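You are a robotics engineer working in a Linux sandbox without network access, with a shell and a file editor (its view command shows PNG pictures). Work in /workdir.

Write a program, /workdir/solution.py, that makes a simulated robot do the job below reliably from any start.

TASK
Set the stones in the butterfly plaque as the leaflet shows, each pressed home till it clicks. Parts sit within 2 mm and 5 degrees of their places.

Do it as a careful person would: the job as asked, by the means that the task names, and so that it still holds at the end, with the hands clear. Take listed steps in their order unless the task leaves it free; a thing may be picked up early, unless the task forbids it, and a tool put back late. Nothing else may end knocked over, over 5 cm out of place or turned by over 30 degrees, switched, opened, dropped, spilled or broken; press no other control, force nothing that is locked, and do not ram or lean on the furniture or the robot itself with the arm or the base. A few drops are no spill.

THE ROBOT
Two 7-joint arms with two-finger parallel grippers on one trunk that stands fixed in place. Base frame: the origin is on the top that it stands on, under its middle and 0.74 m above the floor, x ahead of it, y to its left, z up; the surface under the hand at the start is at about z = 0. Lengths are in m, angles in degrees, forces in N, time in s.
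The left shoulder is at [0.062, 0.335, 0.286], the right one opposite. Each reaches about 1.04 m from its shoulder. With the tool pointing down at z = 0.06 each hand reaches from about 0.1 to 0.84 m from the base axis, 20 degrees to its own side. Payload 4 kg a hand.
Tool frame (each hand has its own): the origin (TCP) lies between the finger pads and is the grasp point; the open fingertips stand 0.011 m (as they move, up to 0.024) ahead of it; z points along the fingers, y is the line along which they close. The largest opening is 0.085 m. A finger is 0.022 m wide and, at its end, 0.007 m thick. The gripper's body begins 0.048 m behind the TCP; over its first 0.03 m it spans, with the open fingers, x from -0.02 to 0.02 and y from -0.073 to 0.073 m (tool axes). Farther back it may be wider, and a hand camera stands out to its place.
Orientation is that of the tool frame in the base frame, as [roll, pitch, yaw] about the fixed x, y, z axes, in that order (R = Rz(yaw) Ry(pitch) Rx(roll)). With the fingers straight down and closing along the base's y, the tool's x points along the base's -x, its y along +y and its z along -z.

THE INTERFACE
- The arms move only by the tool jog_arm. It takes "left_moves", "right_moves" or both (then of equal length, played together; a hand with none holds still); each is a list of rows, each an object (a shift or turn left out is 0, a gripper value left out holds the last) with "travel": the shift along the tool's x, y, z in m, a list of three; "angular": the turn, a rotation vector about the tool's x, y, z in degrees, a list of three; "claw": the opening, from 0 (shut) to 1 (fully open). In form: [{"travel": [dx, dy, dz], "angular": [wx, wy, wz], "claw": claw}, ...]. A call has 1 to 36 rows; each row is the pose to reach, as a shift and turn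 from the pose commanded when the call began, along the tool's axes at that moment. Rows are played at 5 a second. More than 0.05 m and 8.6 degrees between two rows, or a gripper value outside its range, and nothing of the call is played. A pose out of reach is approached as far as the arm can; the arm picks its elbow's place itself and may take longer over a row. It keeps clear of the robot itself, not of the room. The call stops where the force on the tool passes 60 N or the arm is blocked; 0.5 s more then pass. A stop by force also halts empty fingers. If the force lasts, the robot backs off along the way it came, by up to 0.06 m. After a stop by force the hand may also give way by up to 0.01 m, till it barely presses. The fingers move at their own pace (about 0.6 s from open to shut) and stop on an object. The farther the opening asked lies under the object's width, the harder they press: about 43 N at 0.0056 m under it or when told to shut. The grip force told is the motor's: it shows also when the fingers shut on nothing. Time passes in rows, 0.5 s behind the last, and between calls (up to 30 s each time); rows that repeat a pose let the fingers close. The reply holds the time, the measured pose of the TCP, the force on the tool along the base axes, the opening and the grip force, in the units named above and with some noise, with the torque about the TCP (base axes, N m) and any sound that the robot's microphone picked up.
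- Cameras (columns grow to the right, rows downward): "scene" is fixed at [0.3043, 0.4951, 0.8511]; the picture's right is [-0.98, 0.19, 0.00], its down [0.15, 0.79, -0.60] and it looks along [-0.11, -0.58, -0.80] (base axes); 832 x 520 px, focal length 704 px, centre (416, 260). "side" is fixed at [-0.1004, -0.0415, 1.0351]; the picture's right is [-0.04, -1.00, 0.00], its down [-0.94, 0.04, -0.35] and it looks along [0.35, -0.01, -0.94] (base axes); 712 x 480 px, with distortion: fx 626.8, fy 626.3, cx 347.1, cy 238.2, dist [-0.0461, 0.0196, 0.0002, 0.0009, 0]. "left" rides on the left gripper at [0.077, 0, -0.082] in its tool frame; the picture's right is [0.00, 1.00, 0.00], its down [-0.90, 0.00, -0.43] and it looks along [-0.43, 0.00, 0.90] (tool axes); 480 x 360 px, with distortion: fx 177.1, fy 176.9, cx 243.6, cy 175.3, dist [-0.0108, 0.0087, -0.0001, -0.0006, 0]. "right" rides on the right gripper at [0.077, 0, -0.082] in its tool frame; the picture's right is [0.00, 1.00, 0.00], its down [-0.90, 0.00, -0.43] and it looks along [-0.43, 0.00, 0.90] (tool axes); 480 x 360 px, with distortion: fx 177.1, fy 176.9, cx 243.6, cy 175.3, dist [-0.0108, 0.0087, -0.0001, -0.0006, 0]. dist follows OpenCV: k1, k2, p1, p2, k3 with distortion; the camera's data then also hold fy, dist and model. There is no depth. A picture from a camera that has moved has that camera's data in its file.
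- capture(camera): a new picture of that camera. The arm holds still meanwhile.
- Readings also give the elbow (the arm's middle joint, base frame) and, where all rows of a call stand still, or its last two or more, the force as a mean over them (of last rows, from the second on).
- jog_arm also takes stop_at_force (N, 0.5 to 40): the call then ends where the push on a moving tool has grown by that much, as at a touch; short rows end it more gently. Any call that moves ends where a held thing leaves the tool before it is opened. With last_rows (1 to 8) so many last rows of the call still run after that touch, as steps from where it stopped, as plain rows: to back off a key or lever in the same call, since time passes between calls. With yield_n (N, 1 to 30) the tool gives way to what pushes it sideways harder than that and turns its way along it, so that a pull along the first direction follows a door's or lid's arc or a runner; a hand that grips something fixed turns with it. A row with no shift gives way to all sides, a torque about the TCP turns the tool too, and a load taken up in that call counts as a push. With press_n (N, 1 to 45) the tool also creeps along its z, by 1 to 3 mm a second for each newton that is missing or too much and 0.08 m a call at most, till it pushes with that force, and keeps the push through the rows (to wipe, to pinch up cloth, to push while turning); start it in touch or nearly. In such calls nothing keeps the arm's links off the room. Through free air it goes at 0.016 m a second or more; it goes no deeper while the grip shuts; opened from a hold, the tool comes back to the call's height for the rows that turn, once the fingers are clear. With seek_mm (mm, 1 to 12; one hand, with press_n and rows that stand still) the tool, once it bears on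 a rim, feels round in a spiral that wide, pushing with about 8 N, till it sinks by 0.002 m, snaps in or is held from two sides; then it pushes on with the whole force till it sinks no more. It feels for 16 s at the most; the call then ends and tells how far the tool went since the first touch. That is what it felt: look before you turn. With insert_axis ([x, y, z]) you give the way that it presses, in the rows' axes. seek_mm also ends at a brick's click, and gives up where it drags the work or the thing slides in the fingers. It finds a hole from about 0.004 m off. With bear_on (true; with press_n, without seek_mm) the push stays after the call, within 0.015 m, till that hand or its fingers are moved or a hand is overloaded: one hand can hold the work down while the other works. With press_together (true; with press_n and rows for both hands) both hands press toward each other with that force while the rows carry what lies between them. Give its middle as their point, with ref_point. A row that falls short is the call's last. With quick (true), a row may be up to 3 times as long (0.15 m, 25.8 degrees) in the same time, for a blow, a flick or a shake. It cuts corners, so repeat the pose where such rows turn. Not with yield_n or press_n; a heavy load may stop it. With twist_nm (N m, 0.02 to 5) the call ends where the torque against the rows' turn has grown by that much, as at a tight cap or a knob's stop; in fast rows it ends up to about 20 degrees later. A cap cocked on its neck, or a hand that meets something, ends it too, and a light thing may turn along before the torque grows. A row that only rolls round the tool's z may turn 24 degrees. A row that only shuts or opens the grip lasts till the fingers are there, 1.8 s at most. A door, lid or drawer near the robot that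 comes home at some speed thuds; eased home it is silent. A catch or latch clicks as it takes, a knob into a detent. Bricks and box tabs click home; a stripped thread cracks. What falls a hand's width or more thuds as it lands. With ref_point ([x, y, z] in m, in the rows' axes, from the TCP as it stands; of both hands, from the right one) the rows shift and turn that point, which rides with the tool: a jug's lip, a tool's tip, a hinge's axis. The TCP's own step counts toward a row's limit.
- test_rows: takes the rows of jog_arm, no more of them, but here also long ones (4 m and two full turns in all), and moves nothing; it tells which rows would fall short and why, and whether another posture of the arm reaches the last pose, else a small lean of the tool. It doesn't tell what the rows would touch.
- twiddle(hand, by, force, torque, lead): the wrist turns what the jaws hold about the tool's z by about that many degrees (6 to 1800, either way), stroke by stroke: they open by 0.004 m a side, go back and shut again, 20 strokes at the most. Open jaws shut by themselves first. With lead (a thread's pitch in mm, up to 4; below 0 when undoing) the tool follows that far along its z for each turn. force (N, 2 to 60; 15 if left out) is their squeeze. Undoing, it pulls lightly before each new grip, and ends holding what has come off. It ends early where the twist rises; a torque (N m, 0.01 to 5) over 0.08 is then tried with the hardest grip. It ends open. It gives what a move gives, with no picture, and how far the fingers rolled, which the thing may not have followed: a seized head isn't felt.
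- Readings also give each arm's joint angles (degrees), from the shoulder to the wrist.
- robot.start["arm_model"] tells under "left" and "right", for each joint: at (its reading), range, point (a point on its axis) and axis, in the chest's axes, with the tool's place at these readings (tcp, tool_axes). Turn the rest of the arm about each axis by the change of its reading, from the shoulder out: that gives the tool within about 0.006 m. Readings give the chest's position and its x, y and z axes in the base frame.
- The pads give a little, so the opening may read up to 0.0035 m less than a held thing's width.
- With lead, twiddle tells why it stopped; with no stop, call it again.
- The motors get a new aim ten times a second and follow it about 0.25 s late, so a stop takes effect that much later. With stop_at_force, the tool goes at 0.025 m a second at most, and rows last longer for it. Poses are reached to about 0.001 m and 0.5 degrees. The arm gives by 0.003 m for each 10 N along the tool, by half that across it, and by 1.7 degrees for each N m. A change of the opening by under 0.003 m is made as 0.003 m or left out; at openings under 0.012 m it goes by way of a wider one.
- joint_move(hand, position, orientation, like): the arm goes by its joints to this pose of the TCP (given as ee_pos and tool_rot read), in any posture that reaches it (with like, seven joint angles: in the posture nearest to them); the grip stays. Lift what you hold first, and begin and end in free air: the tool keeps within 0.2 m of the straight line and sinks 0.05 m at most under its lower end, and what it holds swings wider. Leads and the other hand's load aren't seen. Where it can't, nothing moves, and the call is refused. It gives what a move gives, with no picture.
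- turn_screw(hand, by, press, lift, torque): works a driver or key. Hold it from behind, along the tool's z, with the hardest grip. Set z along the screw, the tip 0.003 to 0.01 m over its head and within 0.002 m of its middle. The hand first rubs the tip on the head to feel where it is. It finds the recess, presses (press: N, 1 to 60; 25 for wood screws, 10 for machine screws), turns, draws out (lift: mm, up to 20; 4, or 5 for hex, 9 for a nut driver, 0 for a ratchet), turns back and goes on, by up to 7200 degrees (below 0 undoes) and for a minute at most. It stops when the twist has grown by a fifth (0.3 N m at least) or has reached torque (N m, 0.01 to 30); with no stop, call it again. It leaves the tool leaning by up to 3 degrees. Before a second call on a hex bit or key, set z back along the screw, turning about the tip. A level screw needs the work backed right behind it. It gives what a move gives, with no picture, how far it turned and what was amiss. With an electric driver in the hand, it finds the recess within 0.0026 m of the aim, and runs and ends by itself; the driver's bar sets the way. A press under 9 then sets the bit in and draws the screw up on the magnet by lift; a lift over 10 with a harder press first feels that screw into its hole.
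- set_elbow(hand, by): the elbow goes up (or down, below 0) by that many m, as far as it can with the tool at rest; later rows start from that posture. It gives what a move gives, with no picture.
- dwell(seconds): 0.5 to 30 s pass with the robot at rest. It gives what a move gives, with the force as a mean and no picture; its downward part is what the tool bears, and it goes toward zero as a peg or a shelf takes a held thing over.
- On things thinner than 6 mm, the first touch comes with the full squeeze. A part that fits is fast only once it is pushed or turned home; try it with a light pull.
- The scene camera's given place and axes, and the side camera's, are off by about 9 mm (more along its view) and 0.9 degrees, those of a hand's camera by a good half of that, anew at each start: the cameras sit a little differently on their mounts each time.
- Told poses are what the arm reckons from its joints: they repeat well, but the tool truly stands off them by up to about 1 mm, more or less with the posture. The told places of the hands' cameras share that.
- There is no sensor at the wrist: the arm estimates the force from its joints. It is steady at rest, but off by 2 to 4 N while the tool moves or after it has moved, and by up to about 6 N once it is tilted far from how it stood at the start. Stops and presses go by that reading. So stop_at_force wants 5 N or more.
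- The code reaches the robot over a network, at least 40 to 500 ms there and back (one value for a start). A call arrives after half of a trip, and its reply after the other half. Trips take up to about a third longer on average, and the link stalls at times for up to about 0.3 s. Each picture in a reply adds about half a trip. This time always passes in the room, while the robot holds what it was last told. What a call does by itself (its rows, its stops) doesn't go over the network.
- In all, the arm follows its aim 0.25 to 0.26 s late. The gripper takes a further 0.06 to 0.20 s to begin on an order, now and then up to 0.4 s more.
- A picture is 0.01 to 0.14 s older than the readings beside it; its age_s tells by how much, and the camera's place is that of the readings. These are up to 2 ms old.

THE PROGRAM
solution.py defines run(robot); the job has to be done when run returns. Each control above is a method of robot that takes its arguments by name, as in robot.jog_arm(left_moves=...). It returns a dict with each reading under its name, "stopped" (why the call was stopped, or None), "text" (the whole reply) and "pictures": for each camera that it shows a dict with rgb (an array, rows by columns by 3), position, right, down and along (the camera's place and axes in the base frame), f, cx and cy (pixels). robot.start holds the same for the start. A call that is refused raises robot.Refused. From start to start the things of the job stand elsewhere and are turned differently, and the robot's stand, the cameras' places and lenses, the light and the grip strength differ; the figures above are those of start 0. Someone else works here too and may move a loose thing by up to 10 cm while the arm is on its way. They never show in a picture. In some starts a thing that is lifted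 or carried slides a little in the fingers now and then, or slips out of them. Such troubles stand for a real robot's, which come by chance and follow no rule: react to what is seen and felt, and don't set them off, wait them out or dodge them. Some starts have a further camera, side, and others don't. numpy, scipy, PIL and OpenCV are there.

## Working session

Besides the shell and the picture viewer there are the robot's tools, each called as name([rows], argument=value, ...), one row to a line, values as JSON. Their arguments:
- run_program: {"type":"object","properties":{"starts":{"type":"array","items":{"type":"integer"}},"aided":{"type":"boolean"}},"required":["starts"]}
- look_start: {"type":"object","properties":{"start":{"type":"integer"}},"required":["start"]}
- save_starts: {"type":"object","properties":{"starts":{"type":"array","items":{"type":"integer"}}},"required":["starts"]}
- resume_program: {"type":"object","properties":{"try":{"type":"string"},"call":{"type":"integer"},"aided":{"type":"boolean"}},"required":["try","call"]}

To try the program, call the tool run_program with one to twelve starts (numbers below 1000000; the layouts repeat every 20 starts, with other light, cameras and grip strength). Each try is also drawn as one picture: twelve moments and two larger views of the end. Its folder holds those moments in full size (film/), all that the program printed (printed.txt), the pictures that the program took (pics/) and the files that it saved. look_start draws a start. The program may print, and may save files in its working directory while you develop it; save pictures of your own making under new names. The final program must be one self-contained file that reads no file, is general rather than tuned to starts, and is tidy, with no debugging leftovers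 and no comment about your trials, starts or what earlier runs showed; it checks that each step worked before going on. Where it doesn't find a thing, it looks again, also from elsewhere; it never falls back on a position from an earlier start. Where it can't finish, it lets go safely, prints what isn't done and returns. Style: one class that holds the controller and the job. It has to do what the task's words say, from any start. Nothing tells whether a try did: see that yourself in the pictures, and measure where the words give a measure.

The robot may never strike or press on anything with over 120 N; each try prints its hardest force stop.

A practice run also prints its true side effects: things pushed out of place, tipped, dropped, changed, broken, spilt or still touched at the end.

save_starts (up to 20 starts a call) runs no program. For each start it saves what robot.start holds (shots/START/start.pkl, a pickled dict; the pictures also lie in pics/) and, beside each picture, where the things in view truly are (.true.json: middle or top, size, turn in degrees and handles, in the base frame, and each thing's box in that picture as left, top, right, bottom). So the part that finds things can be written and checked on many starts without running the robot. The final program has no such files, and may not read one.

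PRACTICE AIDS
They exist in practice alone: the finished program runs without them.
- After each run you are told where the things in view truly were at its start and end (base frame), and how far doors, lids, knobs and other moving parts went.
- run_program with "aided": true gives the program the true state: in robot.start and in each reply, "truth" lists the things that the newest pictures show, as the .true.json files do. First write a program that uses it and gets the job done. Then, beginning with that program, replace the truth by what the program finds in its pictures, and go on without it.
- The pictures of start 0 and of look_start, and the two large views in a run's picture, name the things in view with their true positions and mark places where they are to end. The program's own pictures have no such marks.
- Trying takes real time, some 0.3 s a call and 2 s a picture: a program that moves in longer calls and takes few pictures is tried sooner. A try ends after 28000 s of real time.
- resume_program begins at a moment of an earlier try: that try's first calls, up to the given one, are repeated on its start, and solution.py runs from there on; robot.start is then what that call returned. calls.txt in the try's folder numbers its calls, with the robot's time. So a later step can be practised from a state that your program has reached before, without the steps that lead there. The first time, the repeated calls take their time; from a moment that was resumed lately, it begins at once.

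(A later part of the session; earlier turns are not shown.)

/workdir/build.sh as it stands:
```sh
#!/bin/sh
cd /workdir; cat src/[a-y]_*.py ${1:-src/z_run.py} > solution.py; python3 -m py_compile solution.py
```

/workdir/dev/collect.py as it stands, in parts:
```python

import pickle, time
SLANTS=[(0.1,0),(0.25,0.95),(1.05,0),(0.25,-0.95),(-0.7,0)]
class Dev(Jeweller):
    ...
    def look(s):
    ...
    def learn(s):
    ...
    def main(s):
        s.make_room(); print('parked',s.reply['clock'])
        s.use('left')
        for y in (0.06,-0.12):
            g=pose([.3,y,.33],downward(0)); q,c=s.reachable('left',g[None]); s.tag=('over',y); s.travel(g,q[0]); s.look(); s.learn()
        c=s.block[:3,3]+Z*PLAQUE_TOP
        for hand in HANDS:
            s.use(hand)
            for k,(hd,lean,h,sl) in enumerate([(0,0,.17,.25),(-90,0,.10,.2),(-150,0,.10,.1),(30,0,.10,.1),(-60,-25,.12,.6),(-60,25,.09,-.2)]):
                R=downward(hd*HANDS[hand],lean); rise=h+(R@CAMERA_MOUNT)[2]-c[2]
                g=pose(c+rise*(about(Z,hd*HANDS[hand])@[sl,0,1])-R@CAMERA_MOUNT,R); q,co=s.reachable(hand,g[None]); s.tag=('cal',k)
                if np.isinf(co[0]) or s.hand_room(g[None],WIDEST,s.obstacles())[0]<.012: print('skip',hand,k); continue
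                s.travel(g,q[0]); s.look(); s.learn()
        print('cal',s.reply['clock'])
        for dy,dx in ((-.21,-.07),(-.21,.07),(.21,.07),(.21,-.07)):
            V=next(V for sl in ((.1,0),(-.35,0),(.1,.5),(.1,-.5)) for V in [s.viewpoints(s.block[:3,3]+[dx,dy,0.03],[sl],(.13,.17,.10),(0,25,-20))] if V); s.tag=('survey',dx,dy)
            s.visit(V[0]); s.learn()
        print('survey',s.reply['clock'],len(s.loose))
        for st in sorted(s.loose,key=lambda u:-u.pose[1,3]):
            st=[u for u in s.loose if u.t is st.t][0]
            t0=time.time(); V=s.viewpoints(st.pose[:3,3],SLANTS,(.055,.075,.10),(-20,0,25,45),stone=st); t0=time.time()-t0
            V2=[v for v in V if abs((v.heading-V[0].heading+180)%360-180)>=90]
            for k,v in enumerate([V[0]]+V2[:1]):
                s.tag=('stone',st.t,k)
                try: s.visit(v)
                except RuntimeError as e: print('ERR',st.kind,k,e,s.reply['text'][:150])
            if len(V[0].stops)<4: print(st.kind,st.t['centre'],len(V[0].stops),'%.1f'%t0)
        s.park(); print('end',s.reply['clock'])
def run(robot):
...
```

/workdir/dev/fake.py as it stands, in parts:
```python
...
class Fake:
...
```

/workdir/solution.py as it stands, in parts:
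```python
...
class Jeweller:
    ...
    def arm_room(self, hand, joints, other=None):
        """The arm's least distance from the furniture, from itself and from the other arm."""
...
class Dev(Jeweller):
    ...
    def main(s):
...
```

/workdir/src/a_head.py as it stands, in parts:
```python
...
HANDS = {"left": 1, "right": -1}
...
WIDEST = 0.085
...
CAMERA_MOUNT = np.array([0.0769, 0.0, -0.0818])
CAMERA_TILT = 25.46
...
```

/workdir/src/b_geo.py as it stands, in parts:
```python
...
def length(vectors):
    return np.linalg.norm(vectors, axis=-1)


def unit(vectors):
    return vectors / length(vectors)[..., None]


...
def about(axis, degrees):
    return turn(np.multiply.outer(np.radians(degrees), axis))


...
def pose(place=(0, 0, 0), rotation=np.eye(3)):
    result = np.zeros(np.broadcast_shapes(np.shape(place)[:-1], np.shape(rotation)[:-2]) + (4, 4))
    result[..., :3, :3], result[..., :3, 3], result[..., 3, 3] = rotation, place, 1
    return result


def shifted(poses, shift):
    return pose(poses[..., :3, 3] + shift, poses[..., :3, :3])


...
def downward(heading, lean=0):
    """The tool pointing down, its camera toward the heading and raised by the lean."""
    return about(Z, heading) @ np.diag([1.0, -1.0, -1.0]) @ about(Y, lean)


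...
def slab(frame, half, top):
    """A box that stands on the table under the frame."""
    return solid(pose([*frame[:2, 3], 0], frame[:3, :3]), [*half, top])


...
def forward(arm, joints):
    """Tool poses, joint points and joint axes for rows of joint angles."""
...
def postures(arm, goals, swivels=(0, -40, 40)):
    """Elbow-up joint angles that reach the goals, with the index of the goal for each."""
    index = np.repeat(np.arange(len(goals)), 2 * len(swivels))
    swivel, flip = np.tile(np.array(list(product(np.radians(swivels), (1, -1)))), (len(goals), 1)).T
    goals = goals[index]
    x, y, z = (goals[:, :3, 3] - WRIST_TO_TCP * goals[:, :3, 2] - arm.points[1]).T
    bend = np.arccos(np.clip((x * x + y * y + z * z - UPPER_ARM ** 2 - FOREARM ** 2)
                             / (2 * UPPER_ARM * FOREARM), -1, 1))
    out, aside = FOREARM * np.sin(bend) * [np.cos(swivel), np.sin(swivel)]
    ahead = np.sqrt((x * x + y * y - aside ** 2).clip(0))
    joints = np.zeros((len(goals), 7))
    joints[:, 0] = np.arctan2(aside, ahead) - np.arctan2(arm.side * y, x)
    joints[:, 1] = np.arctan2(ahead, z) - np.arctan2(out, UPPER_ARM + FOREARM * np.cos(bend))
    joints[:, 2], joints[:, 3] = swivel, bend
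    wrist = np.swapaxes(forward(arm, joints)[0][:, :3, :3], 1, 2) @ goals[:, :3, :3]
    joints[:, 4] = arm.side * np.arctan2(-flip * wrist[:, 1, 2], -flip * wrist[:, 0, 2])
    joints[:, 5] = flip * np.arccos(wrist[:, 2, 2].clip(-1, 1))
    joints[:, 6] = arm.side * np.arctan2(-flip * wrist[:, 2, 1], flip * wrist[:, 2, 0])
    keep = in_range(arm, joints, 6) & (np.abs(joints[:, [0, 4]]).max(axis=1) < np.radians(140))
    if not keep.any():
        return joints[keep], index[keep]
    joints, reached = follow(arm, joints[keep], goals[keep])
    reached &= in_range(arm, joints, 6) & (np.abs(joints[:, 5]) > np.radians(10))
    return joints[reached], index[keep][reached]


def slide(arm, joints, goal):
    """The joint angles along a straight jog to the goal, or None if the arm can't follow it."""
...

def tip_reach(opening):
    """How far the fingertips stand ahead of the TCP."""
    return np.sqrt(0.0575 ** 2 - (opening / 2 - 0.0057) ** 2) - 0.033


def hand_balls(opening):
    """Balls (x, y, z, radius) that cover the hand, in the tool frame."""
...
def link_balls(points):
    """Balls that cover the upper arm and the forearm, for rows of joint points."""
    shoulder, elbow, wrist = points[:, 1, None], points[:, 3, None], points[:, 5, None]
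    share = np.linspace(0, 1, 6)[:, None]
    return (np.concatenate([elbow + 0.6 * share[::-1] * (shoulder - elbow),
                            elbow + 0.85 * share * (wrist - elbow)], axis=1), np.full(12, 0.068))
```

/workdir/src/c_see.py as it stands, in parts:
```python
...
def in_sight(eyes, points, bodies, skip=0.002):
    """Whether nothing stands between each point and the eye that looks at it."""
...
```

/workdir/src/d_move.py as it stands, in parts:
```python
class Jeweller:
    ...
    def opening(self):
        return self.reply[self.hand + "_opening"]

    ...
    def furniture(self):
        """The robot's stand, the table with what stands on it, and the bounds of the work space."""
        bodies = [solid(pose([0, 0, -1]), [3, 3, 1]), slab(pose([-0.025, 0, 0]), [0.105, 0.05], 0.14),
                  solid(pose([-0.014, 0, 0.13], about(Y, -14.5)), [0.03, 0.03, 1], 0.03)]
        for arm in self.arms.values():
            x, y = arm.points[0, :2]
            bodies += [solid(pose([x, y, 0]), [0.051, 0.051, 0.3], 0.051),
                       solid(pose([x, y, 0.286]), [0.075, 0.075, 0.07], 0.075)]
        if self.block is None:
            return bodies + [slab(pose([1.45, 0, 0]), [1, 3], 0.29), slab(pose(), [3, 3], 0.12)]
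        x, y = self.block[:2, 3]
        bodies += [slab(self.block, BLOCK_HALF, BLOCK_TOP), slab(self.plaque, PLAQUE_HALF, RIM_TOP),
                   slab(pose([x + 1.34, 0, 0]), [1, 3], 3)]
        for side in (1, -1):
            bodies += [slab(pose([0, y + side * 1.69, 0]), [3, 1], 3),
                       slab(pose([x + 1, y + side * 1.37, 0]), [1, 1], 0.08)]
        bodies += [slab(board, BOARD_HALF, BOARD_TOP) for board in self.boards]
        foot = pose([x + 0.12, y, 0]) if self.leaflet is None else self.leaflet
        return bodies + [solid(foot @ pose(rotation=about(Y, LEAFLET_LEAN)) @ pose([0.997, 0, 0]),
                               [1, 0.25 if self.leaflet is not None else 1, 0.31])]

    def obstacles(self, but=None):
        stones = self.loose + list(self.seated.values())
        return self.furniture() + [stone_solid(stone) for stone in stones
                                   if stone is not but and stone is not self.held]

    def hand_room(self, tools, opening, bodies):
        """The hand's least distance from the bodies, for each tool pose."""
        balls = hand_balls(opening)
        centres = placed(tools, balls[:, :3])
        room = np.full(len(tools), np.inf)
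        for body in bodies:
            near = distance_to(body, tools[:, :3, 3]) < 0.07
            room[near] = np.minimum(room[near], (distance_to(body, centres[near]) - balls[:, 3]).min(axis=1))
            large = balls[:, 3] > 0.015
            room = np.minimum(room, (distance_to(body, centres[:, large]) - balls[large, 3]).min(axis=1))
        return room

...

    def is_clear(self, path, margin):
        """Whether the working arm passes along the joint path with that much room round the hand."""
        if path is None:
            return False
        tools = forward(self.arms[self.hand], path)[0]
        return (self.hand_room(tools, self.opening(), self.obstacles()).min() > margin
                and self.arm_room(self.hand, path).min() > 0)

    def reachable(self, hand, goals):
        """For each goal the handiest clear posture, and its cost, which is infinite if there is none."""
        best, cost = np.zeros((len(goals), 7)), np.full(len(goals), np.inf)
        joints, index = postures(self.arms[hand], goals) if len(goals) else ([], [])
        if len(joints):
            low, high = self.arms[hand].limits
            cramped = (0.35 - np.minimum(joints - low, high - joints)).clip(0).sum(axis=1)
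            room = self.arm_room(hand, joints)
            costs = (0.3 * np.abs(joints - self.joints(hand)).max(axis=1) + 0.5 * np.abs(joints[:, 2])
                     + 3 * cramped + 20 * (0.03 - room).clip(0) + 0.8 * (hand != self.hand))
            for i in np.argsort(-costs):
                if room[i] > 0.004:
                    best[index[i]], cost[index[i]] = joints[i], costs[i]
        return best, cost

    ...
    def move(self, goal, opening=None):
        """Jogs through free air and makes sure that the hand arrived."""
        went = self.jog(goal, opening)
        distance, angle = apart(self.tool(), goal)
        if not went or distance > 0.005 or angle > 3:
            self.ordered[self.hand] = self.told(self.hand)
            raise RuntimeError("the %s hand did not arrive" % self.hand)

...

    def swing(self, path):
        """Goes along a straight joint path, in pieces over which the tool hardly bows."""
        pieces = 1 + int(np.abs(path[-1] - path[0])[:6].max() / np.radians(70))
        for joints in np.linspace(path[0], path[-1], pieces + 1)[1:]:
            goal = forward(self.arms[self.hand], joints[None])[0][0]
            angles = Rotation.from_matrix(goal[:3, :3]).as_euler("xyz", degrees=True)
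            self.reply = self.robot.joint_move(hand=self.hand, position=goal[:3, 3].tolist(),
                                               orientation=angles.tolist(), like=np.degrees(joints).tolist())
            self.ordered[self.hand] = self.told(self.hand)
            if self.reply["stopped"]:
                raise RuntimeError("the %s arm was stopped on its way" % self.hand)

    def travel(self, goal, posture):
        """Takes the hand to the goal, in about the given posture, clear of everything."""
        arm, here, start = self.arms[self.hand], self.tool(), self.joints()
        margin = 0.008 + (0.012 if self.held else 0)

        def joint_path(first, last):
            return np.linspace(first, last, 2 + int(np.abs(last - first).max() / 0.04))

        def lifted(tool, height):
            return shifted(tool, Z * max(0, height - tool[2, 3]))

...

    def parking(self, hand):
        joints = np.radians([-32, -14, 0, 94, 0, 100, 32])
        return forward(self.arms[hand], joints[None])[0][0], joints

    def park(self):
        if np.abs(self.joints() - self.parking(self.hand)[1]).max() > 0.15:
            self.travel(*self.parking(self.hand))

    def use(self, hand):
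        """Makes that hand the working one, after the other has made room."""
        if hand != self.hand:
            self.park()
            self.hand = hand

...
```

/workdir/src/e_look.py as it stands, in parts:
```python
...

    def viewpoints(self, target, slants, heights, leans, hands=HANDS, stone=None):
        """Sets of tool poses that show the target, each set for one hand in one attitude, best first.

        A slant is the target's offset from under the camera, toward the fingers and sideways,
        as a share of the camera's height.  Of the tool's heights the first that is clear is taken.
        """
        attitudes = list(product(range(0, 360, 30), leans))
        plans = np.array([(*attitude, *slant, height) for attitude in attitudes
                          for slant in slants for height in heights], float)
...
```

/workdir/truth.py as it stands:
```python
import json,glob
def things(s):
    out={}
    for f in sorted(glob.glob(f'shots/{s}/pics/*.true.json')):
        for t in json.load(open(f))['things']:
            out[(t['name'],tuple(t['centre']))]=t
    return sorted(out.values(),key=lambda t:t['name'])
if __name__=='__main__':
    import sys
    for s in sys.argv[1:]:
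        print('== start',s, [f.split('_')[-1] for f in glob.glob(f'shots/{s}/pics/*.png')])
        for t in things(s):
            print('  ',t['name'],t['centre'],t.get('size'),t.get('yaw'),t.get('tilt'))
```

```bash
cd /workdir && python3 - <<'E'
s=open('src/d_move.py').read()
a=s.index("    def travel(self, goal, posture):"); b=s.index("    def parking(self, hand):")
s=s[:a]+'''    def ways_out(self, joints):
        """Clear straight jogs from a posture into freer air, as their shifts and last postures."""
        arm = self.arms[self.hand]
        tool = forward(arm, joints[None])[0][0]
        inward = unit(np.array([0.3, 0, tool[2, 3] + 0.1]) - tool[:3, 3])
        shifts = [0.04 * Z, 0.07 * inward, 0.1 * Z, 0.15 * inward, 0.2 * Z]
        paths = [slide(arm, joints, shifted(tool, shift)) for shift in shifts]
        return [(np.zeros(3), joints)] + [(shift, path[-1]) for shift, path in zip(shifts, paths)
                                          if path is not None and self.is_clear(path[1:], 0)]

    def travel(self, goal, posture):
        """Takes the hand from free air to the goal, in about the given posture, clear of everything."""
        arm, here, start = self.arms[self.hand], self.tool(), self.joints()
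        margin = 0.018 if self.held else 0.008

        def can_jog(first, last, tool):
            path = slide(arm, first, tool)
            return self.is_clear(path, margin) and np.abs(path[-1] - last).max() < 0.3

        def can_swing(first, last):
            return self.is_clear(np.linspace(first, last, 2 + int(np.abs(last - first).max() / 0.03)), margin + 0.01)

        if can_jog(start, posture, goal):
            return self.move(goal)
        ends = sorted(product(self.ways_out(start), self.ways_out(posture)),
                      key=lambda pair: length(pair[0][0]) + length(pair[1][0]))
        hubs = [np.radians([swing, pitch, 0, 105 - pitch, 0, 75, 0]) + np.eye(7)[6] * (start + posture) / 2
                for swing, pitch in ((45, 10), (60, 25), (20, 5), (0, 0))] + [self.parking(self.hand)[1]]
        for hub, ((out, first), (back, last)) in product([[]] + [[hub] for hub in hubs], ends):
            stops = [first, *hub, last]
            jogs = not hub and can_jog(first, last, shifted(goal, back))
            if not jogs and not all(map(can_swing, stops, stops[1:])):
                continue
            if out.any():
                self.move(shifted(here, out))
            if jogs:
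                self.move(shifted(goal, back))
            else:
                for joints in stops[1:]:
                    self.swing(joints)
            return self.move(goal) if back.any() or not jogs else None
        raise RuntimeError("no clear way for the %s hand" % self.hand)

'''+s[b:]
s=s.replace('''    def swing(self, path):
        """Goes along a straight joint path, in pieces over which the tool hardly bows."""
        pieces = 1 + int(np.abs(path[-1] - path[0])[:6].max() / np.radians(70))
        for joints in np.linspace(path[0], path[-1], pieces + 1)[1:]:''','''    def swing(self, posture):
        """Goes to the posture by the joints, in pieces over which the tool hardly bows."""
        pieces = 1 + int(np.abs(posture - self.joints())[:6].max() / np.radians(70))
        for joints in np.linspace(self.joints(), posture, pieces + 1)[1:]:''')
open('src/d_move.py','w').write(s)
s=open('src/e_look.py').read()
a=s.index("    def viewpoints(")
s=s[:a]+'''    def view_of(self, target, heights, earlier=(), stone=None, hands=HANDS,
                headings=range(0, 360, 30), leans=(-20, 0, 25, 45)):
        """A picture of the target from a handy side that the earlier views don't show, or None.

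        The first view is a steep one.  The heights are those that the tool may take.
        """
        plans = np.array(list(product(headings, leans, heights, (-0.7, -0.3, 0.2, 0.6, 1.05),
                                      (0, 0.45, -0.45, 0.9, -0.9), [1])), float)
        rotation = downward(plans[:, 0], plans[:, 1])
        rise = plans[:, 2] + (rotation @ CAMERA_MOUNT)[:, 2] - target[2]
        sides = (about(Z, plans[:, 0]) @ plans[:, 3:, None])[..., 0]
        eyes = target + rise[:, None] * sides
        tools = pose(eyes - rotation @ CAMERA_MOUNT, rotation)
        local = (sides[:, None] @ rotation @ about(Y, -CAMERA_TILT))[:, 0]
        low, aside = -local[:, 0] / local[:, 2], np.abs(local[:, 1] / local[:, 2])
        good = (rise > 0.06) & (low > -0.72) & (aside < 1.03) & (low < np.where(aside < 0.1, 0.45, -0.05))
        good[good] = self.hand_room(tools[good], WIDEST, self.obstacles()) > 0.012
        if stone is not None and good.any():
            good[good] = in_sight(eyes[good], target[None], self.obstacles(but=stone), 0.01)
        if earlier:
            known = unit(np.array([view.camera[:3, 3] for view in earlier]) - target)
            novelty = np.arccos((unit(sides) @ known.T).max(axis=1).clip(-1, 1)).clip(0, 0.8) / 0.8
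        else:
            novelty = 1 / length(sides) ** 2
        worth = (4 * novelty * np.sqrt(rise.min().clip(0.08) / length(eyes - target)))[good]
        choices = []
        for hand in hands:
            joints, cost = self.reachable(hand, tools[good])
            choices += [(cost[i] - worth[i], hand, tools[good][i], joints[i])
                        for i in np.argsort(cost - worth)[:3] if np.isfinite(cost[i])]
        if not choices:
            return None
        _, hand, tool, joints = min(choices, key=lambda choice: choice[0])
        self.use(hand)
        self.travel(tool, joints)
        return self.look()
'''
s=s.replace("""            choices += [(cost[i] - worth[i], hand, tools[good][i], joints[i])
                        for i in np.argsort(cost - worth)[:3] if np.isfinite(cost[i])]""","""            choices += [(cost[i] - worth[i], hand, tool, joints[i])
                        for i, tool in enumerate(tools[good]) if np.isfinite(cost[i])]""")
open('src/e_look.py','w').write(s)
s=open('dev/collect.py').read()
a=s.index("        for hand in HANDS:\n            s.use(hand)"); b=s.index("        s.park(); print('end'")
s=s[:a]+'''        for hand,side in HANDS.items():
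            V=[]
            for k,(hd,lean,h) in enumerate([(0,0,(.17,)),(45,0,(.10,.13)),(-60,0,(.10,.13)),(-150,0,(.10,.13)),(-90,-20,(.12,.15)),(-90,25,(.09,.12))]):
                s.tag=('cal',k); v=s.view_of(c,h,V[-1:] if lean else (),hands=[hand],headings=[side*(hd+d) for d in(-15,0,15)],leans=[lean])
                if v is None: print('skip',hand,k)
                else: s.learn(); V.append(v)
        print('cal',s.reply['clock'])
        for dy,dx in ((-.21,-.07),(-.21,.07),(.21,.07),(.21,-.07)):
            s.tag=('survey',dx,dy); s.view_of(s.block[:3,3]+[dx,dy,0],(.13,.16)); s.learn()
        print('survey',s.reply['clock'],len(s.loose))
        for st in sorted(s.loose,key=lambda u:-u.pose[1,3]):
            V=[]
            for k in range(6):
                s.tag=('stone',st.t,k)
                try: V.append(s.view_of(st.pose[:3,3],(.055,.075,.10),V,stone=st))
                except RuntimeError as e: print('ERR',st.kind,k,e,s.reply['text'][:150])
            if VERB: print(st.kind,[(v.hand[0],int(1e3*length(d)),int(np.degrees(np.arccos(unit(d)[2]))),int(np.degrees(np.arctan2(d[1],d[0])))) for v in V for d in [v.camera[:3,3]-st.pose[:3,3]]],s.reply['clock'])
'''+s[b:]
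s=s.replace("import pickle, time","import pickle, time, os\nVERB=os.environ.get('VERB')")
open('dev/collect.py','w').write(s)
E
./build.sh dev/collect.py && VERB=1 python3 dev/fake.py 0 ; python3 dev/fake.py  3 8 9 16 4
```

```text
== 0
parked 25.0
cal 108.0
survey 119.2 11
ERR orange 0 no clear way for the right hand 
ERR orange 1 no clear way for the right hand 
ERR orange 2 no clear way for the right hand 
ERR orange 3 no clear way for the right hand 
ERR orange 4 no clear way for the right hand 
ERR orange 5 no clear way for the right hand 
orange [] 119.2
ERR white 0 no clear way for the right hand 
ERR white 1 no clear way for the right hand 
ERR white 2 no clear way for the right hand 
ERR white 3 no clear way for the right hand 
ERR white 4 no clear way for the right hand 
ERR white 5 no clear way for the right hand 
white [] 119.2
ERR teal 0 no clear way for the right hand 
ERR teal 1 no clear way for the right hand 
ERR teal 2 no clear way for the right hand 
ERR teal 3 no clear way for the right hand 
ERR teal 4 no clear way for the right hand 
ERR teal 5 no clear way for the right hand 
teal [] 119.2
ERR purple 0 no clear way for the right hand 
ERR purple 1 no clear way for the right hand 
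ERR purple 2 no clear way for the right hand 
ERR purple 3 no clear way for the right hand 
ERR purple 4 no clear way for the right hand 
ERR purple 5 no clear way for the right hand 
purple [] 119.2
ERR pink 1 no clear way for the right hand 
ERR pink 2 no clear way for the right hand 
ERR pink 3 no clear way for the right hand 
ERR pink 4 no clear way for the right hand 
ERR pink 5 no clear way for the right hand 
pink [('r', 135, 11, -119)] 120.8
ERR black 0 no clear way for the right hand 
ERR black 1 no clear way for the right hand 
ERR black 2 no clear way for the right hand 
ERR black 3 no clear way for the right hand 
ERR black 4 no clear way for the right hand 
ERR black 5 no clear way for the right hand 
black [] 120.8
pink [('r', 131, 11, -179), ('r', 175, 42, 72), ('r', 143, 47, 3), ('r', 210, 47, -56), ('r', 178, 36, 36), ('r', 236, 42, 132)] 151.0
ERR white 0 no clear way for the left hand 
ERR white 1 no clear way for the left hand 
ERR white 2 no clear way for the left hand 
ERR white 3 no clear way for the left hand 
ERR white 4 no clear way for the left hand 
ERR white 5 no clear way for the left hand 
white [] 160.5
ERR orange 0 no clear way for the left hand 
ERR orange 1 no clear way for the left hand 
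ERR orange 2 no clear way for the left hand 
ERR orange 3 no clear way for the left hand 
ERR orange 4 no clear way for the left hand 
ERR orange 5 no clear way for the left hand 
orange [] 160.5
ERR teal 0 no clear way for the left hand 
ERR teal 1 no clear way for the left hand 
ERR teal 2 no clear way for the left hand 
ERR teal 3 no clear way for the left hand 
ERR teal 4 no clear way for the left hand 
ERR teal 5 no clear way for the left hand 
teal [] 160.5
ERR purple 0 no clear way for the left hand 
ERR purple 1 no clear way for the left hand 
ERR purple 2 no clear way for the left hand 
ERR purple 3 no clear way for the left hand 
ERR purple 4 no clear way for the left hand 
ERR purple 5 no clear way for the left hand 
purple [] 160.5
end 160.5
52 calls 96.5 s
== 3
parked 20.2
cal 107.5Traceback (most recent call last):
  File "/workdir/dev/fake.py", line 35, in <module>
    os.chdir('/workdir'); f=Fake(int(n)); os.chdir('/tmp'); t=time.time(); print('==',n); S.run(f); print(f.calls,'calls %.1f s'%(time.time()-t))
                                                                                          ~~~~~^^^
  File "/workdir/solution.py", line 632, in run
    try: d.main()
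         ~~~~~~^^
  File "/workdir/solution.py", line 620, in main
    s.tag=('survey',dx,dy); s.view_of(s.block[:3,3]+[dx,dy,0],(.13,.16)); s.learn()
                            ~~~~~~~~~^^^^^^^^^^^^^^^^^^^^^^^^^^^^^^^^^^^
  File "/workdir/solution.py", line 573, in view_of
    self.travel(tool, joints)
    ~~~~~~~~~~~^^^^^^^^^^^^^^
  File "/workdir/solution.py", line 496, in travel
    raise RuntimeError("no clear way for the %s hand" % self.hand)
RuntimeError: no clear way for the right hand
```

```bash
cd /workdir && ls src dev && cat > /tmp/a.py <<'E'
import sys; sys.path.insert(0,'dev')
from fake import *
from solution import *
np.set_printoptions(suppress=True,linewidth=150,precision=3)
f=Fake(3); d=Dev(f)
tr=d.travel
def t(goal,post):
    try: tr(goal,post)
    except RuntimeError:
        print('hand',d.hand,'from',np.degrees(d.joints()).round(),'to',np.degrees(post).round(),goal[:3,3])
        for nm,q in(('start',d.joints()),('goal',post)):
            T=forward(d.arms[d.hand],q[None])[0]
            print(nm,d.hand_room(T,WIDEST,d.obstacles()),d.arm_room(d.hand,q[None]),[s for s,_ in d.ways_out(q)])
        p=np.linspace(d.joints(),post,12);T=forward(d.arms[d.hand],p)[0]
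        print(d.hand_room(T,WIDEST,d.obstacles()),d.arm_room(d.hand,p)); sys.exit()
d.travel=t
d.main()
E
python3 /tmp/a.py
```

```text
dev:
base.py
cam.py
collect.py
e1.py
e2.py
e3.py
e4.py
e5.py
fake.py
fit2.py
fit3.py
fitplaque.py
mont.py
plq.pkl
stats.py

src:
a_head.py
b_geo.py
c_see.py
d_move.py
e_look.py
parked 20.2
cal 107.5
hand right from [ 26.  17.  -3. 126.   1.  38. 150.] to [ 58.  61.  -0.  43. -21.  90. 125.] [0.288 0.24  0.13 ]
start [0.044] [0.023] [array([0., 0., 0.]), array([0.  , 0.  , 0.04]), array([-0.012,  0.06 ,  0.034]), array([0. , 0. , 0.1]), array([-0.025,  0.129,  0.072]), array([0. , 0. , 0.2])]
goal [0.083] [0.005] [array([0., 0., 0.]), array([0.  , 0.  , 0.04]), array([0. , 0. , 0.1])]
[ 0.044  0.022  0.01   0.002 -0.001 -0.     0.005  0.014  0.028  0.045  0.065  0.083] [ 0.023  0.019  0.015  0.009  0.005  0.001 -0.001 -0.002 -0.002 -0.001  0.002  0.005]
```

```bash
cd /workdir && sed -i 's/np.radians(\[-32, -14, 0, 94, 0, 100, 32\])/np.radians([-18, -22, 0, 95, 0, 65, 0])/; s/if room\[i\] > 0.004:/if room[i] > 0.012:/' src/d_move.py && ./build.sh dev/collect.py && VERB=1 timeout 250 python3 dev/fake.py 0 | head -40 ; timeout 300 python3 dev/fake.py  3 8 9 16 4 | head -60
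```

```text
== 0
parked 23.8
SHORT
== 3
parked 23.4
SHORTTraceback (most recent call last):
  File "/workdir/dev/fake.py", line 35, in <module>
    os.chdir('/workdir'); f=Fake(int(n)); os.chdir('/tmp'); t=time.time(); print('==',n); S.run(f); print(f.calls,'calls %.1f s'%(time.time()-t))
                                                                                          ~~~~~^^^
  File "/workdir/solution.py", line 632, in run
    try: d.main()
         ~~~~~~^^
  File "/workdir/solution.py", line 610, in main
    g=pose([.3,y,.33],downward(0)); q,c=s.reachable('left',g[None]); s.tag=('over',y); s.travel(g,q[0]); s.look(); s.learn()
                                                                                       ~~~~~~~~^^^^^^^^
  File "/workdir/solution.py", line 495, in travel
    return self.move(goal) if back.any() or not jogs else None
           ~~~~~~~~~^^^^^^
  File "/workdir/solution.py", line 438, in move
    raise RuntimeError("the %s hand did not arrive" % self.hand)
RuntimeError: the left hand did not arrive
Traceback (most recent call last):
  File "/workdir/dev/fake.py", line 35, in <module>
    os.chdir('/workdir'); f=Fake(int(n)); os.chdir('/tmp'); t=time.time(); print('==',n); S.run(f); print(f.calls,'calls %.1f s'%(time.time()-t))
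                                                                                          ~~~~~^^^
  File "/workdir/solution.py", line 632, in run
    try: d.main()
         ~~~~~~^^
  File "/workdir/solution.py", line 610, in main
    g=pose([.3,y,.33],downward(0)); q,c=s.reachable('left',g[None]); s.tag=('over',y); s.travel(g,q[0]); s.look(); s.learn()
                                                                                       ~~~~~~~~^^^^^^^^
  File "/workdir/solution.py", line 495, in travel
    return self.move(goal) if back.any() or not jogs else None
           ~~~~~~~~~^^^^^^
  File "/workdir/solution.py", line 438, in move
    raise RuntimeError("the %s hand did not arrive" % self.hand)
RuntimeError: the left hand did not arrive
```

```bash
cd /workdir && sed -i 's/elbow + 0.6 \* share\[::-1\]/elbow + 0.45 * share[::-1]/' src/b_geo.py && ./build.sh dev/collect.py && VERB=1 timeout 250 python3 dev/fake.py 0 2>&1| head -40 ; timeout 300 python3 dev/fake.py  3 8 9 16 4 2>&1 | head -60
```

```text
== 0
parked 23.8
cal 104.5
survey 121.2 11
orange [('r', 99, 11, -120), ('r', 121, 36, 53), ('r', 143, 47, -26), ('r', 175, 42, 167), ('r', 143, 47, -86), ('r', 99, 11, 30)] 148.0
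white [('r', 99, 11, 0), ('r', 121, 36, -143), ('r', 143, 47, -63), ('r', 143, 47, 33), ('r', 143, 26, 156), ('r', 175, 42, -17)] 183.2
ERR teal 5 no clear way for the right hand 
teal [('r', 89, 11, 29), ('r', 128, 47, 116), ('r', 109, 36, -173), ('r', 128, 47, -93), ('r', 128, 47, -33)] 206.7
purple [('r', 89, 11, -90), ('r', 109, 36, 113), ('r', 128, 47, 33), ('r', 126, 46, 179), ('r', 128, 47, -93), ('r', 128, 47, -33)] 232.2
pink [('r', 89, 11, -59), ('r', 109, 36, 143), ('r', 128, 47, 63), ('r', 158, 47, 3), ('r', 128, 47, -56), ('r', 97, 26, 36)] 259.8
black [('r', 99, 11, -29), ('r', 121, 36, 96), ('r', 121, 36, -173), ('r', 141, 46, -89), ('r', 108, 26, -126), ('r', 121, 36, 143)] 296.1
pink [('l', 99, 11, 30), ('l', 143, 47, -56), ('l', 121, 36, -173), ('l', 121, 36, 113), ('l', 108, 26, -113), ('l', 173, 47, -3)] 343.2
ERR white 4 no clear way for the left hand 
ERR white 5 no clear way for the left hand 
white [('l', 131, 11, -120), ('l', 121, 36, 6), ('l', 121, 36, 96), ('l', 141, 46, 59)] 360.6
orange [('l', 94, 11, 59), ('l', 136, 47, -26), ('l', 115, 36, -96), ('l', 134, 46, 179), ('l', 136, 47, 123), ('l', 136, 47, 26)] 387.6
teal [('l', 97, 26, 6), ('l', 128, 47, 93), ('l', 161, 42, -72), ('l', 128, 47, -33), ('l', 128, 47, 56), ('l', 155, 16, 90)] 420.5
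ERR purple 1 no clear way for the left hand 
ERR purple 2 no clear way for the left hand 
ERR purple 3 no clear way for the left hand 
ERR purple 4 no clear way for the left hand 
ERR purple 5 no clear way for the left hand 
purple [('l', 165, 16, 60)] 428.2
Traceback (most recent call last):
  File "/workdir/dev/fake.py", line 35, in <module>
    os.chdir('/workdir'); f=Fake(int(n)); os.chdir('/tmp'); t=time.time(); print('==',n); S.run(f); print(f.calls,'calls %.1f s'%(time.time()-t))
                                                                                          ~~~~~^^^
  File "/workdir/solution.py", line 632, in run
    try: d.main()
         ~~~~~~^^
  File "/workdir/solution.py", line 629, in main
    s.park(); print('end',s.reply['clock'])
    ~~~~~~^^
  File "/workdir/solution.py", line 504, in park
    self.travel(*self.parking(self.hand))
    ~~~~~~~~~~~^^^^^^^^^^^^^^^^^^^^^^^^^^
  File "/workdir/solution.py", line 496, in travel
    raise RuntimeError("no clear way for the %s hand" % self.hand)
RuntimeError: no clear way for the left hand
== 3
parked 23.4
Traceback (most recent call last):
  File "/workdir/dev/fake.py", line 35, in <module>
    os.chdir('/workdir'); f=Fake(int(n)); os.chdir('/tmp'); t=time.time(); print('==',n); S.run(f); print(f.calls,'calls %.1f s'%(time.time()-t))
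                                                                                          ~~~~~^^^
  File "/workdir/solution.py", line 632, in run
    try: d.main()
         ~~~~~~^^
  File "/workdir/solution.py", line 615, in main
    s.tag=('cal',k); v=s.view_of(c,h,V[-1:] if lean else (),hands=[hand],headings=[side*(hd+d) for d in(-15,0,15)],leans=[lean])
                       ~~~~~~~~~^^^^^^^^^^^^^^^^^^^^^^^^^^^^^^^^^^^^^^^^^^^^^^^^^^^^^^^^^^^^^^^^^^^^^^^^^^^^^^^^^^^^^^^^^^^^^^^^
  File "/workdir/solution.py", line 573, in view_of
    self.travel(tool, joints)
    ~~~~~~~~~~~^^^^^^^^^^^^^^
  File "/workdir/solution.py", line 496, in travel
    raise RuntimeError("no clear way for the %s hand" % self.hand)
RuntimeError: no clear way for the left hand
```

```bash
cd /workdir && cat > /tmp/a.py <<'E'
import sys; sys.path.insert(0,'dev')
from fake import *
from solution import *
np.set_printoptions(suppress=True,linewidth=150,precision=3)
f=Fake(int(sys.argv[1])); d=Dev(f)
tr=d.travel; seen=set()
def t(goal,post):
    try: tr(goal,post)
    except RuntimeError:
        k=str(post.round(2))
        if k in seen: raise
        seen.add(k)
        print('hand',d.hand,'from',np.degrees(d.joints()).round(),'to',np.degrees(post).round(),goal[:3,3])
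        for nm,q in(('start',d.joints()),('goal',post)):
            T=forward(d.arms[d.hand],q[None])[0]
            print(nm,d.hand_room(T,WIDEST,d.obstacles()),d.arm_room(d.hand,q[None]),[length(s).round(2).item() for s,_ in d.ways_out(q)],np.argmin([d.hand_room(T,WIDEST,[b]) for b in d.obstacles()]))
        p=np.linspace(d.joints(),post,12);T=forward(d.arms[d.hand],p)[0]
        print(d.hand_room(T,WIDEST,d.obstacles()),d.arm_room(d.hand,p)); raise
d.travel=t
d.main()
E
python3 /tmp/a.py 0 2>&1 | grep -v ERR | head -24; python3 /tmp/a.py 3 2>&1 | grep -v ERR| head -8
```

```text
parked 23.8
cal 104.5
survey 121.2 11
hand right from [ 82.  51.  40.  94. 114. -45.  82.] to [67. 58.  0. 64. -3. 78. -6.] [0.248 0.154 0.055]
start [0.014] [0.061] [0.0, 0.04, 0.07, 0.1, 0.15, 0.2] 15
goal [0.03] [0.064] [0.0, 0.04, 0.07, 0.1, 0.15, 0.2] 11
[ 0.014 -0.014 -0.034 -0.04  -0.048 -0.059 -0.063 -0.069 -0.071 -0.048  0.009  0.03 ] [0.061 0.062 0.062 0.062 0.062 0.062 0.063 0.063 0.063 0.063 0.064 0.064]
hand left from [  73.   42.   -3.  101.  -29.   26. -109.] to [139.  65.  40.  77.  13.  45. -99.] [-0.034 -0.289  0.055]
start [0.04] [0.061] [0.0, 0.04, 0.07, 0.1, 0.15, 0.2] 7
goal [0.018] [0.036] [0.0, 0.04, 0.07, 0.1] 6
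[ 0.04   0.022  0.005 -0.008 -0.018 -0.025 -0.028 -0.026 -0.018 -0.008 -0.002  0.018] [ 0.061  0.061  0.061  0.043  0.029  0.009 -0.03  -0.069 -0.078 -0.043 -0.005  0.036]
hand left from [ 63.  53.  -0.  94.  95. -36. -49.] to [ 73.  72.  -0.  30. -19.  84. -70.] [ 0.156 -0.349  0.055]
start [0.019] [0.062] [0.0, 0.04, 0.07, 0.1, 0.15] 24
goal [0.015] [0.048] [0.0, 0.07, 0.15] 24
[ 0.019  0.04   0.026 -0.    -0.009 -0.005  0.004  0.007  0.003  0.003  0.01   0.015] [0.062 0.062 0.063 0.064 0.066 0.067 0.068 0.07  0.072 0.067 0.058 0.048]
hand left from [ 63.  53.  -0.  94.  95. -36. -49.] to [-18. -22.   0.  95.   0.  65.   0.] [0.393 0.437 0.538]
start [0.019] [0.062] [0.0, 0.04, 0.07, 0.1, 0.15] 24
goal [0.117] [0.077] [0.0, 0.04, 0.07, 0.1, 0.15, 0.2] 10
[ 0.019  0.089 -0.007 -0.06  -0.133 -0.164 -0.154 -0.111 -0.051  0.012  0.083  0.117] [0.062 0.061 0.062 0.066 0.073 0.081 0.088 0.092 0.093 0.091 0.085 0.077]
Traceback (most recent call last):
  File "/tmp/a.py", line 20, in <module>
    d.main()
    ~~~~~~^^
  File "/workdir/solution.py", line 629, in main
parked 23.4
hand left from [48. 36.  0. 97. 10. 65. 22.] to [ 40.  24.  -0. 138. 105. -23. -44.] [0.23  0.031 0.09 ]
start [0.017] [0.064] [0.0, 0.04, 0.07, 0.1, 0.15, 0.2] 16
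goal [0.045] [0.074] [0.0, 0.04, 0.07, 0.1, 0.15, 0.2] 8
[ 0.017 -0.013 -0.043 -0.066 -0.08  -0.085 -0.079 -0.062 -0.035  0.003  0.037  0.045] [0.064 0.065 0.065 0.066 0.067 0.068 0.069 0.07  0.071 0.072 0.073 0.074]
Traceback (most recent call last):
  File "/tmp/a.py", line 20, in <module>
    d.main()
```

```bash
cd /workdir && python3 - <<'E'
s=open('src/d_move.py').read()
a=s.index("    def is_clear(self, path, margin):"); b=s.index("    def reachable(")
s=s[:a]+'''    def clear_at(self, path, margin):
        """For each posture of the working arm, whether it leaves that much room round the hand."""
        tools = forward(self.arms[self.hand], path)[0]
        return ((self.hand_room(tools, self.opening(), self.obstacles()) > margin)
                & (self.arm_room(self.hand, path) > 0))

'''+s[b:]
a=s.index("    def ways_out(self, joints):"); b=s.index("    def parking(self, hand):")
s=s[:a]+'''    def ways_out(self, joints):
        """Clear straight jogs from a posture into freer air, as their shifts and last postures."""
        arm = self.arms[self.hand]
        tool = forward(arm, joints[None])[0][0]
        inward = unit(np.array([0.3, 0, tool[2, 3] + 0.1]) - tool[:3, 3])
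        shifts = [0.04 * Z, 0.07 * inward, 0.1 * Z, 0.15 * inward, 0.2 * Z]
        paths = [slide(arm, joints, shifted(tool, shift)) for shift in shifts]
        return [(np.zeros(3), joints)] + [(shift, path[-1]) for shift, path in zip(shifts, paths)
                                          if path is not None and self.clear_at(path[1:], 0).all()]

    def detour(self, outs, backs, margin):
        """Grows clear joint paths from both ends toward postures high over the table, till two meet."""
        random = np.random.default_rng(0)
        hubs, _ = postures(self.arms[self.hand], pose(
            random.uniform([0.18, -0.35, 0.15], [0.42, 0.35, 0.5], (400, 3)),
            downward(random.uniform(0, 360, 400), random.uniform(-60, 60, 400))))
        hubs = hubs[np.argsort(length(hubs - outs[0][1]) + length(hubs - backs[0][1]))]
        hubs = hubs[self.clear_at(hubs, margin + 0.02)]
        trees = [[[shift, joints] for shift, joints in ends] for ends in (outs, backs)]
        for hub in hubs[:400:2]:
            met = []
            for tree in trees:
                for branch in sorted(tree, key=lambda branch: length(branch[-1] - hub))[:3]:
                    path = joint_path(branch[-1], hub)
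                    free = self.clear_at(path, margin).cumprod().sum()
                    if free == len(path):
                        met.append(branch + [hub])
                        tree.append(met[-1])
                        break
                    if free > 12:
                        tree.append(branch + [path[free - 6]])
            if len(met) == 2:
                return met[0][0], met[0][2:] + met[1][-2:0:-1], met[1][0]
        raise RuntimeError("no clear way for the %s hand" % self.hand)

    def travel(self, goal, posture):
        """Takes the hand from free air to the goal, in about the given posture, clear of everything."""
        arm, here, start = self.arms[self.hand], self.tool(), self.joints()
        margin = 0.018 if self.held else 0.008

        def can_jog(first, last, tool):
            path = slide(arm, first, tool)
            return path is not None and np.abs(path[-1] - last).max() < 0.3 and self.clear_at(path, margin).all()

        if can_jog(start, posture, goal):
            return self.move(goal)
        outs, backs = self.ways_out(start), self.ways_out(posture)
        for (out, first), (back, last) in sorted(product(outs, backs),
                                                 key=lambda pair: length(pair[0][0]) + length(pair[1][0])):
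            stops = [] if can_jog(first, last, shifted(goal, back)) else [last]
            if not stops or self.clear_at(joint_path(first, last), margin + 0.01).all():
                break
        else:
            out, stops, back = self.detour(outs, backs, margin + 0.01)
        if out.any():
            self.move(shifted(here, out))
        for joints in stops:
            self.swing(joints)
        if back.any() and not stops:
            self.move(shifted(goal, back))
        self.move(goal)

'''+s[b:]
s=s.replace("+ 3 * cramped + 20 * (0.03 - room).clip(0) + 0.8 * (hand != self.hand))","+ 3 * cramped + 20 * (0.03 - room).clip(0) + (joints[:, 5] < 0) + (hand != self.hand))")
s=s.replace("slab(pose([x + 1.34, 0, 0]), [1, 3], 3)]","slab(pose([x + 1.34, 0, 0]), [1, 3], 3), slab(pose([-1, 0, 0]), [1, 3], 0.3)]")
open('src/d_move.py','w').write(s)
s=open('src/b_geo.py').read()
s=s.replace('''def tip_reach(opening):''','''def joint_path(first, last):
    return np.linspace(first, last, 2 + int(np.abs(last - first).max() / 0.03))


def tip_reach(opening):''')
open('src/b_geo.py','w').write(s)
E
./build.sh dev/collect.py && (timeout 500 python3 dev/fake.py 0 3 8 9 2>&1 | tail -30 & timeout 500 python3 dev/fake.py 16 4 18 1 2>&1 | tail -30; wait)
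```

```text
== 16
parked 24.0
cal 100.4
survey 117.3 11
end 428.1
154 calls 22.9 s
== 4
parked 24.1
cal 92.2
survey 102.6 11
end 382.1
129 calls 26.1 s
== 18
parked 23.4
Traceback (most recent call last):
  File "/workdir/dev/fake.py", line 35, in <module>
    os.chdir('/workdir'); f=Fake(int(n)); os.chdir('/tmp'); t=time.time(); print('==',n); S.run(f); print(f.calls,'calls %.1f s'%(time.time()-t))
                                                                                          ~~~~~^^^
  File "/workdir/solution.py", line 653, in run
    try: d.main()
         ~~~~~~^^
  File "/workdir/solution.py", line 632, in main
    c=s.block[:3,3]+Z*PLAQUE_TOP
      ~~~~~~~^^^^^^
TypeError: 'NoneType' object is not subscriptable
ERR white 3 no clear way for the left hand 
ERR white 4 no clear way for the left hand 
ERR white 5 no clear way for the left hand 
ERR orange 0 no clear way for the left hand 
ERR orange 1 no clear way for the left hand 
ERR orange 2 no clear way for the left hand 
ERR orange 3 no clear way for the left hand 
ERR orange 4 no clear way for the left hand 
ERR orange 5 no clear way for the left hand 
end 417.0
141 calls 68.4 s
== 3
parked 23.4
cal 109.3
survey 120.7 11
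end 408.0
149 calls 21.4 s
== 8
parked 23.8
cal 97.8
survey 108.2 11
end 398.9
143 calls 23.2 s
== 9
parked 24.4
cal 95.5
survey 110.9 11
ERR orange 5 no clear way for the right hand 
end 353.3
125 calls 27.5 s
```

```bash
cd /workdir && (python3 /tmp/a.py 0 2>&1 | grep -v ERR | head -24 & python3 /tmp/a.py 9 2>&1 | grep -v ERR| head -8 > /tmp/o9; wait; cat /tmp/o9)
```

```text
parked 23.8
cal 104.5
survey 121.2 11
hand left from [ 83.  40.   6. 106. -43.  35. -73.] to [91. 42.  0. 95. 28. 46. 69.] [ 0.161 -0.166  0.075]
start [0.014] [0.062] [0.0, 0.04, 0.07, 0.1, 0.2] 10
goal [0.017] [0.047] [0.0, 0.04, 0.07, 0.1, 0.15, 0.2] 10
[0.014 0.014 0.011 0.019 0.013 0.008 0.01  0.011 0.013 0.009 0.012 0.017] [0.062 0.062 0.062 0.062 0.062 0.062 0.062 0.06  0.056 0.053 0.05  0.047]
hand left from [ 83.  40.   6. 106. -43.  35. -73.] to [  65.   58.   -0.   64.  -22.   48. -112.] [ 0.268 -0.327  0.055]
start [0.014] [0.062] [0.0, 0.04, 0.07, 0.1, 0.2] 10
goal [0.041] [0.064] [0.0, 0.04, 0.07, 0.1, 0.15, 0.2] 0
[0.014 0.026 0.03  0.031 0.019 0.013 0.015 0.033 0.02  0.018 0.04  0.041] [0.062 0.061 0.061 0.061 0.061 0.061 0.061 0.061 0.062 0.062 0.063 0.064]
end 417.0
parked 24.4
cal 95.5
survey 110.9 11
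hand right from [ 31.  29.   0. 137. 114.  11.  37.] to [ 40.  34.   1. 123.  58.  14.  85.] [ 0.444 -0.1    0.055]
start [0.017] [0.069] [0.0] 7
goal [0.021] [0.065] [0.0, 0.04, 0.07, 0.1, 0.15, 0.2] 7
[0.017 0.017 0.017 0.017 0.018 0.018 0.018 0.019 0.02  0.021 0.021 0.021] [0.069 0.069 0.068 0.068 0.067 0.067 0.067 0.066 0.066 0.066 0.066 0.065]
end 353.3
```

```bash
cd /workdir && python3 - <<'E'
s=open('src/d_move.py').read()
s=s.replace('''        return ((self.hand_room(tools, self.opening(), self.obstacles()) > margin)
                & (self.arm_room(self.hand, path) > 0))
''','''        return ((self.hand_room(tools, self.opening(), self.obstacles(), bool(self.held)) > margin)
                & (self.arm_room(self.hand, path) > 0))
''')
s=s.replace('''    def hand_room(self, tools, opening, bodies):
        """The hand's least distance from the bodies, for each tool pose."""
        balls = hand_balls(opening)
''','''    def hand_room(self, tools, opening, bodies, loaded=False):
        """The hand's least distance from the bodies, for each tool pose."""
        balls = np.vstack([hand_balls(opening)] + [[0, 0, 0.022, 0.018]] * loaded)
''')
s=s.replace("        margin = 0.018 if self.held else 0.008\n","")
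s=s.replace("self.clear_at(path, margin).all()\n\n        if can_jog","self.clear_at(path, 0.008).all()\n\n        if can_jog")
s=s.replace("self.clear_at(joint_path(first, last), margin + 0.01).all()","self.clear_at(joint_path(first, last), 0.018).all()")
s=s.replace('''            out, stops, back = self.detour(outs, backs, margin + 0.01)
''','''            found = self.detour(outs, backs, 0.018) or self.detour(outs, backs, 0.005)
            if not found:
                raise RuntimeError("no clear way for the %s hand" % self.hand)
            out, stops, back = found
''')
s=s.replace('''met[1][0]
        raise RuntimeError("no clear way for the %s hand" % self.hand)''','''met[1][0]
        return None''')
s=s.replace("hubs[:400:2]","hubs[:300:3]")
s=s.replace("slab(pose([-1, 0, 0]), [1, 3], 0.3)]","slab(pose([-1.02, 0, 0]), [1, 3], 0.3)]")
open('src/d_move.py','w').write(s)
s=open('src/b_geo.py').read()
s=s.replace("np.abs(joints[:, 5]) > np.radians(10)","np.abs(joints[:, 5]) > np.radians(18)")
open('src/b_geo.py','w').write(s)
E
./build.sh dev/collect.py && (timeout 500 python3 dev/fake.py 0 3 8 9 2 5 2>&1 | grep -v "^parked\|^cal\|^surv" > /tmp/o1 & timeout 500 python3 dev/fake.py 16 4 1 6 7 10 2>&1 | grep -v "^parked\|^cal\|^surv" >/tmp/o2; wait; paste /tmp/o1 /tmp/o2)
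```

```text
== 0	== 16
end 461.5	end 433.6
156 calls 26.7 s	158 calls 25.9 s
== 3	== 4
end 413.1	end 371.7
151 calls 22.7 s	126 calls 28.9 s
== 8	== 1
end 403.3	end 394.1
147 calls 25.5 s	133 calls 25.2 s
== 9	== 6
end 344.3	end 381.1
124 calls 27.5 s	134 calls 27.4 s
== 2	== 7
end 364.6	SHORT
130 calls 25.6 s	ERR pink 2 the right hand did not arrive 
== 5	ERR pink 3 no clear way for the right hand 
end 423.0	ERR pink 4 no clear way for the right hand 
142 calls 26.3 s	ERR pink 5 no clear way for the right hand 
	ERR teal 0 no clear way for the right hand 
	ERR teal 1 no clear way for the right hand 
	ERR teal 2 no clear way for the right hand 
	ERR teal 3 no clear way for the right hand 
	ERR teal 4 no clear way for the right hand 
	ERR teal 5 no clear way for the right hand 
	ERR purple 0 no clear way for the right hand 
	ERR purple 1 no clear way for the right hand 
	ERR purple 2 no clear way for the right hand 
	ERR purple 3 no clear way for the right hand 
	ERR purple 4 no clear way for the right hand 
	ERR purple 5 no clear way for the right hand 
	ERR white 0 no clear way for the right hand 
	ERR white 1 no clear way for the right hand 
	ERR white 2 no clear way for the right hand 
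	ERR white 3 no clear way for the right hand 
	ERR white 4 no clear way for the right hand 
	ERR white 5 no clear way for the right hand 
	ERR orange 0 no clear way for the right hand 
	ERR orange 1 no clear way for the right hand 
	ERR orange 2 no clear way for the right hand 
	ERR orange 3 no clear way for the right hand 
	ERR orange 4 no clear way for the right hand 
	ERR orange 5 no clear way for the right hand 
	ERR pink 0 no clear way for the right hand 
	ERR pink 1 no clear way for the right hand 
	ERR pink 2 no clear way for the right hand 
	ERR pink 3 no clear way for the right hand 
	ERR pink 4 no clear way for the right hand 
	ERR pink 5 no clear way for the right hand 
	ERR orange 0 no clear way for the right hand 
	ERR orange 1 no clear way for the right hand 
	ERR orange 2 no clear way for the right hand 
	ERR orange 3 no clear way for the right hand 
	ERR orange 4 no clear way for the right hand 
	ERR orange 5 no clear way for the right hand 
	ERR teal 0 no clear way for the right hand 
	ERR teal 1 no clear way for the right hand 
	ERR teal 2 no clear way for the right hand 
	ERR teal 3 no clear way for the right hand 
	ERR teal 4 no clear way for the right hand 
	ERR teal 5 no clear way for the right hand 
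	ERR white 0 no clear way for the right hand 
	ERR white 1 no clear way for the right hand 
	ERR white 2 no clear way for the right hand 
	ERR white 3 no clear way for the right hand 
	ERR white 4 no clear way for the right hand 
	ERR white 5 no clear way for the right hand 
	ERR purple 0 no clear way for the right hand 
	ERR purple 1 no clear way for the right hand 
	ERR purple 2 no clear way for the right hand 
	ERR purple 3 no clear way for the right hand 
	ERR purple 4 no clear way for the right hand 
	ERR purple 5 no clear way for the right hand 
	Traceback (most recent call last):
	  File "/workdir/dev/fake.py", line 35, in <module>
	    os.chdir('/workdir'); f=Fake(int(n)); os.chdir('/tmp'); t=time.time(); print('==',n); S.run(f); print(f.calls,'calls %.1f s'%(time.time()-t))
	                                                                                          ~~~~~^^^
	  File "/workdir/solution.py", line 655, in run
	    try: d.main()
	         ~~~~~~^^
	  File "/workdir/solution.py", line 652, in main
	    s.park(); print('end',s.reply['clock'])
	    ~~~~~~^^
	  File "/workdir/solution.py", line 527, in park
	    self.travel(*self.parking(self.hand))
	    ~~~~~~~~~~~^^^^^^^^^^^^^^^^^^^^^^^^^^
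	  File "/workdir/solution.py", line 511, in travel
	    raise RuntimeError("no clear way for the %s hand" % self.hand)
	RuntimeError: no clear way for the right hand
```

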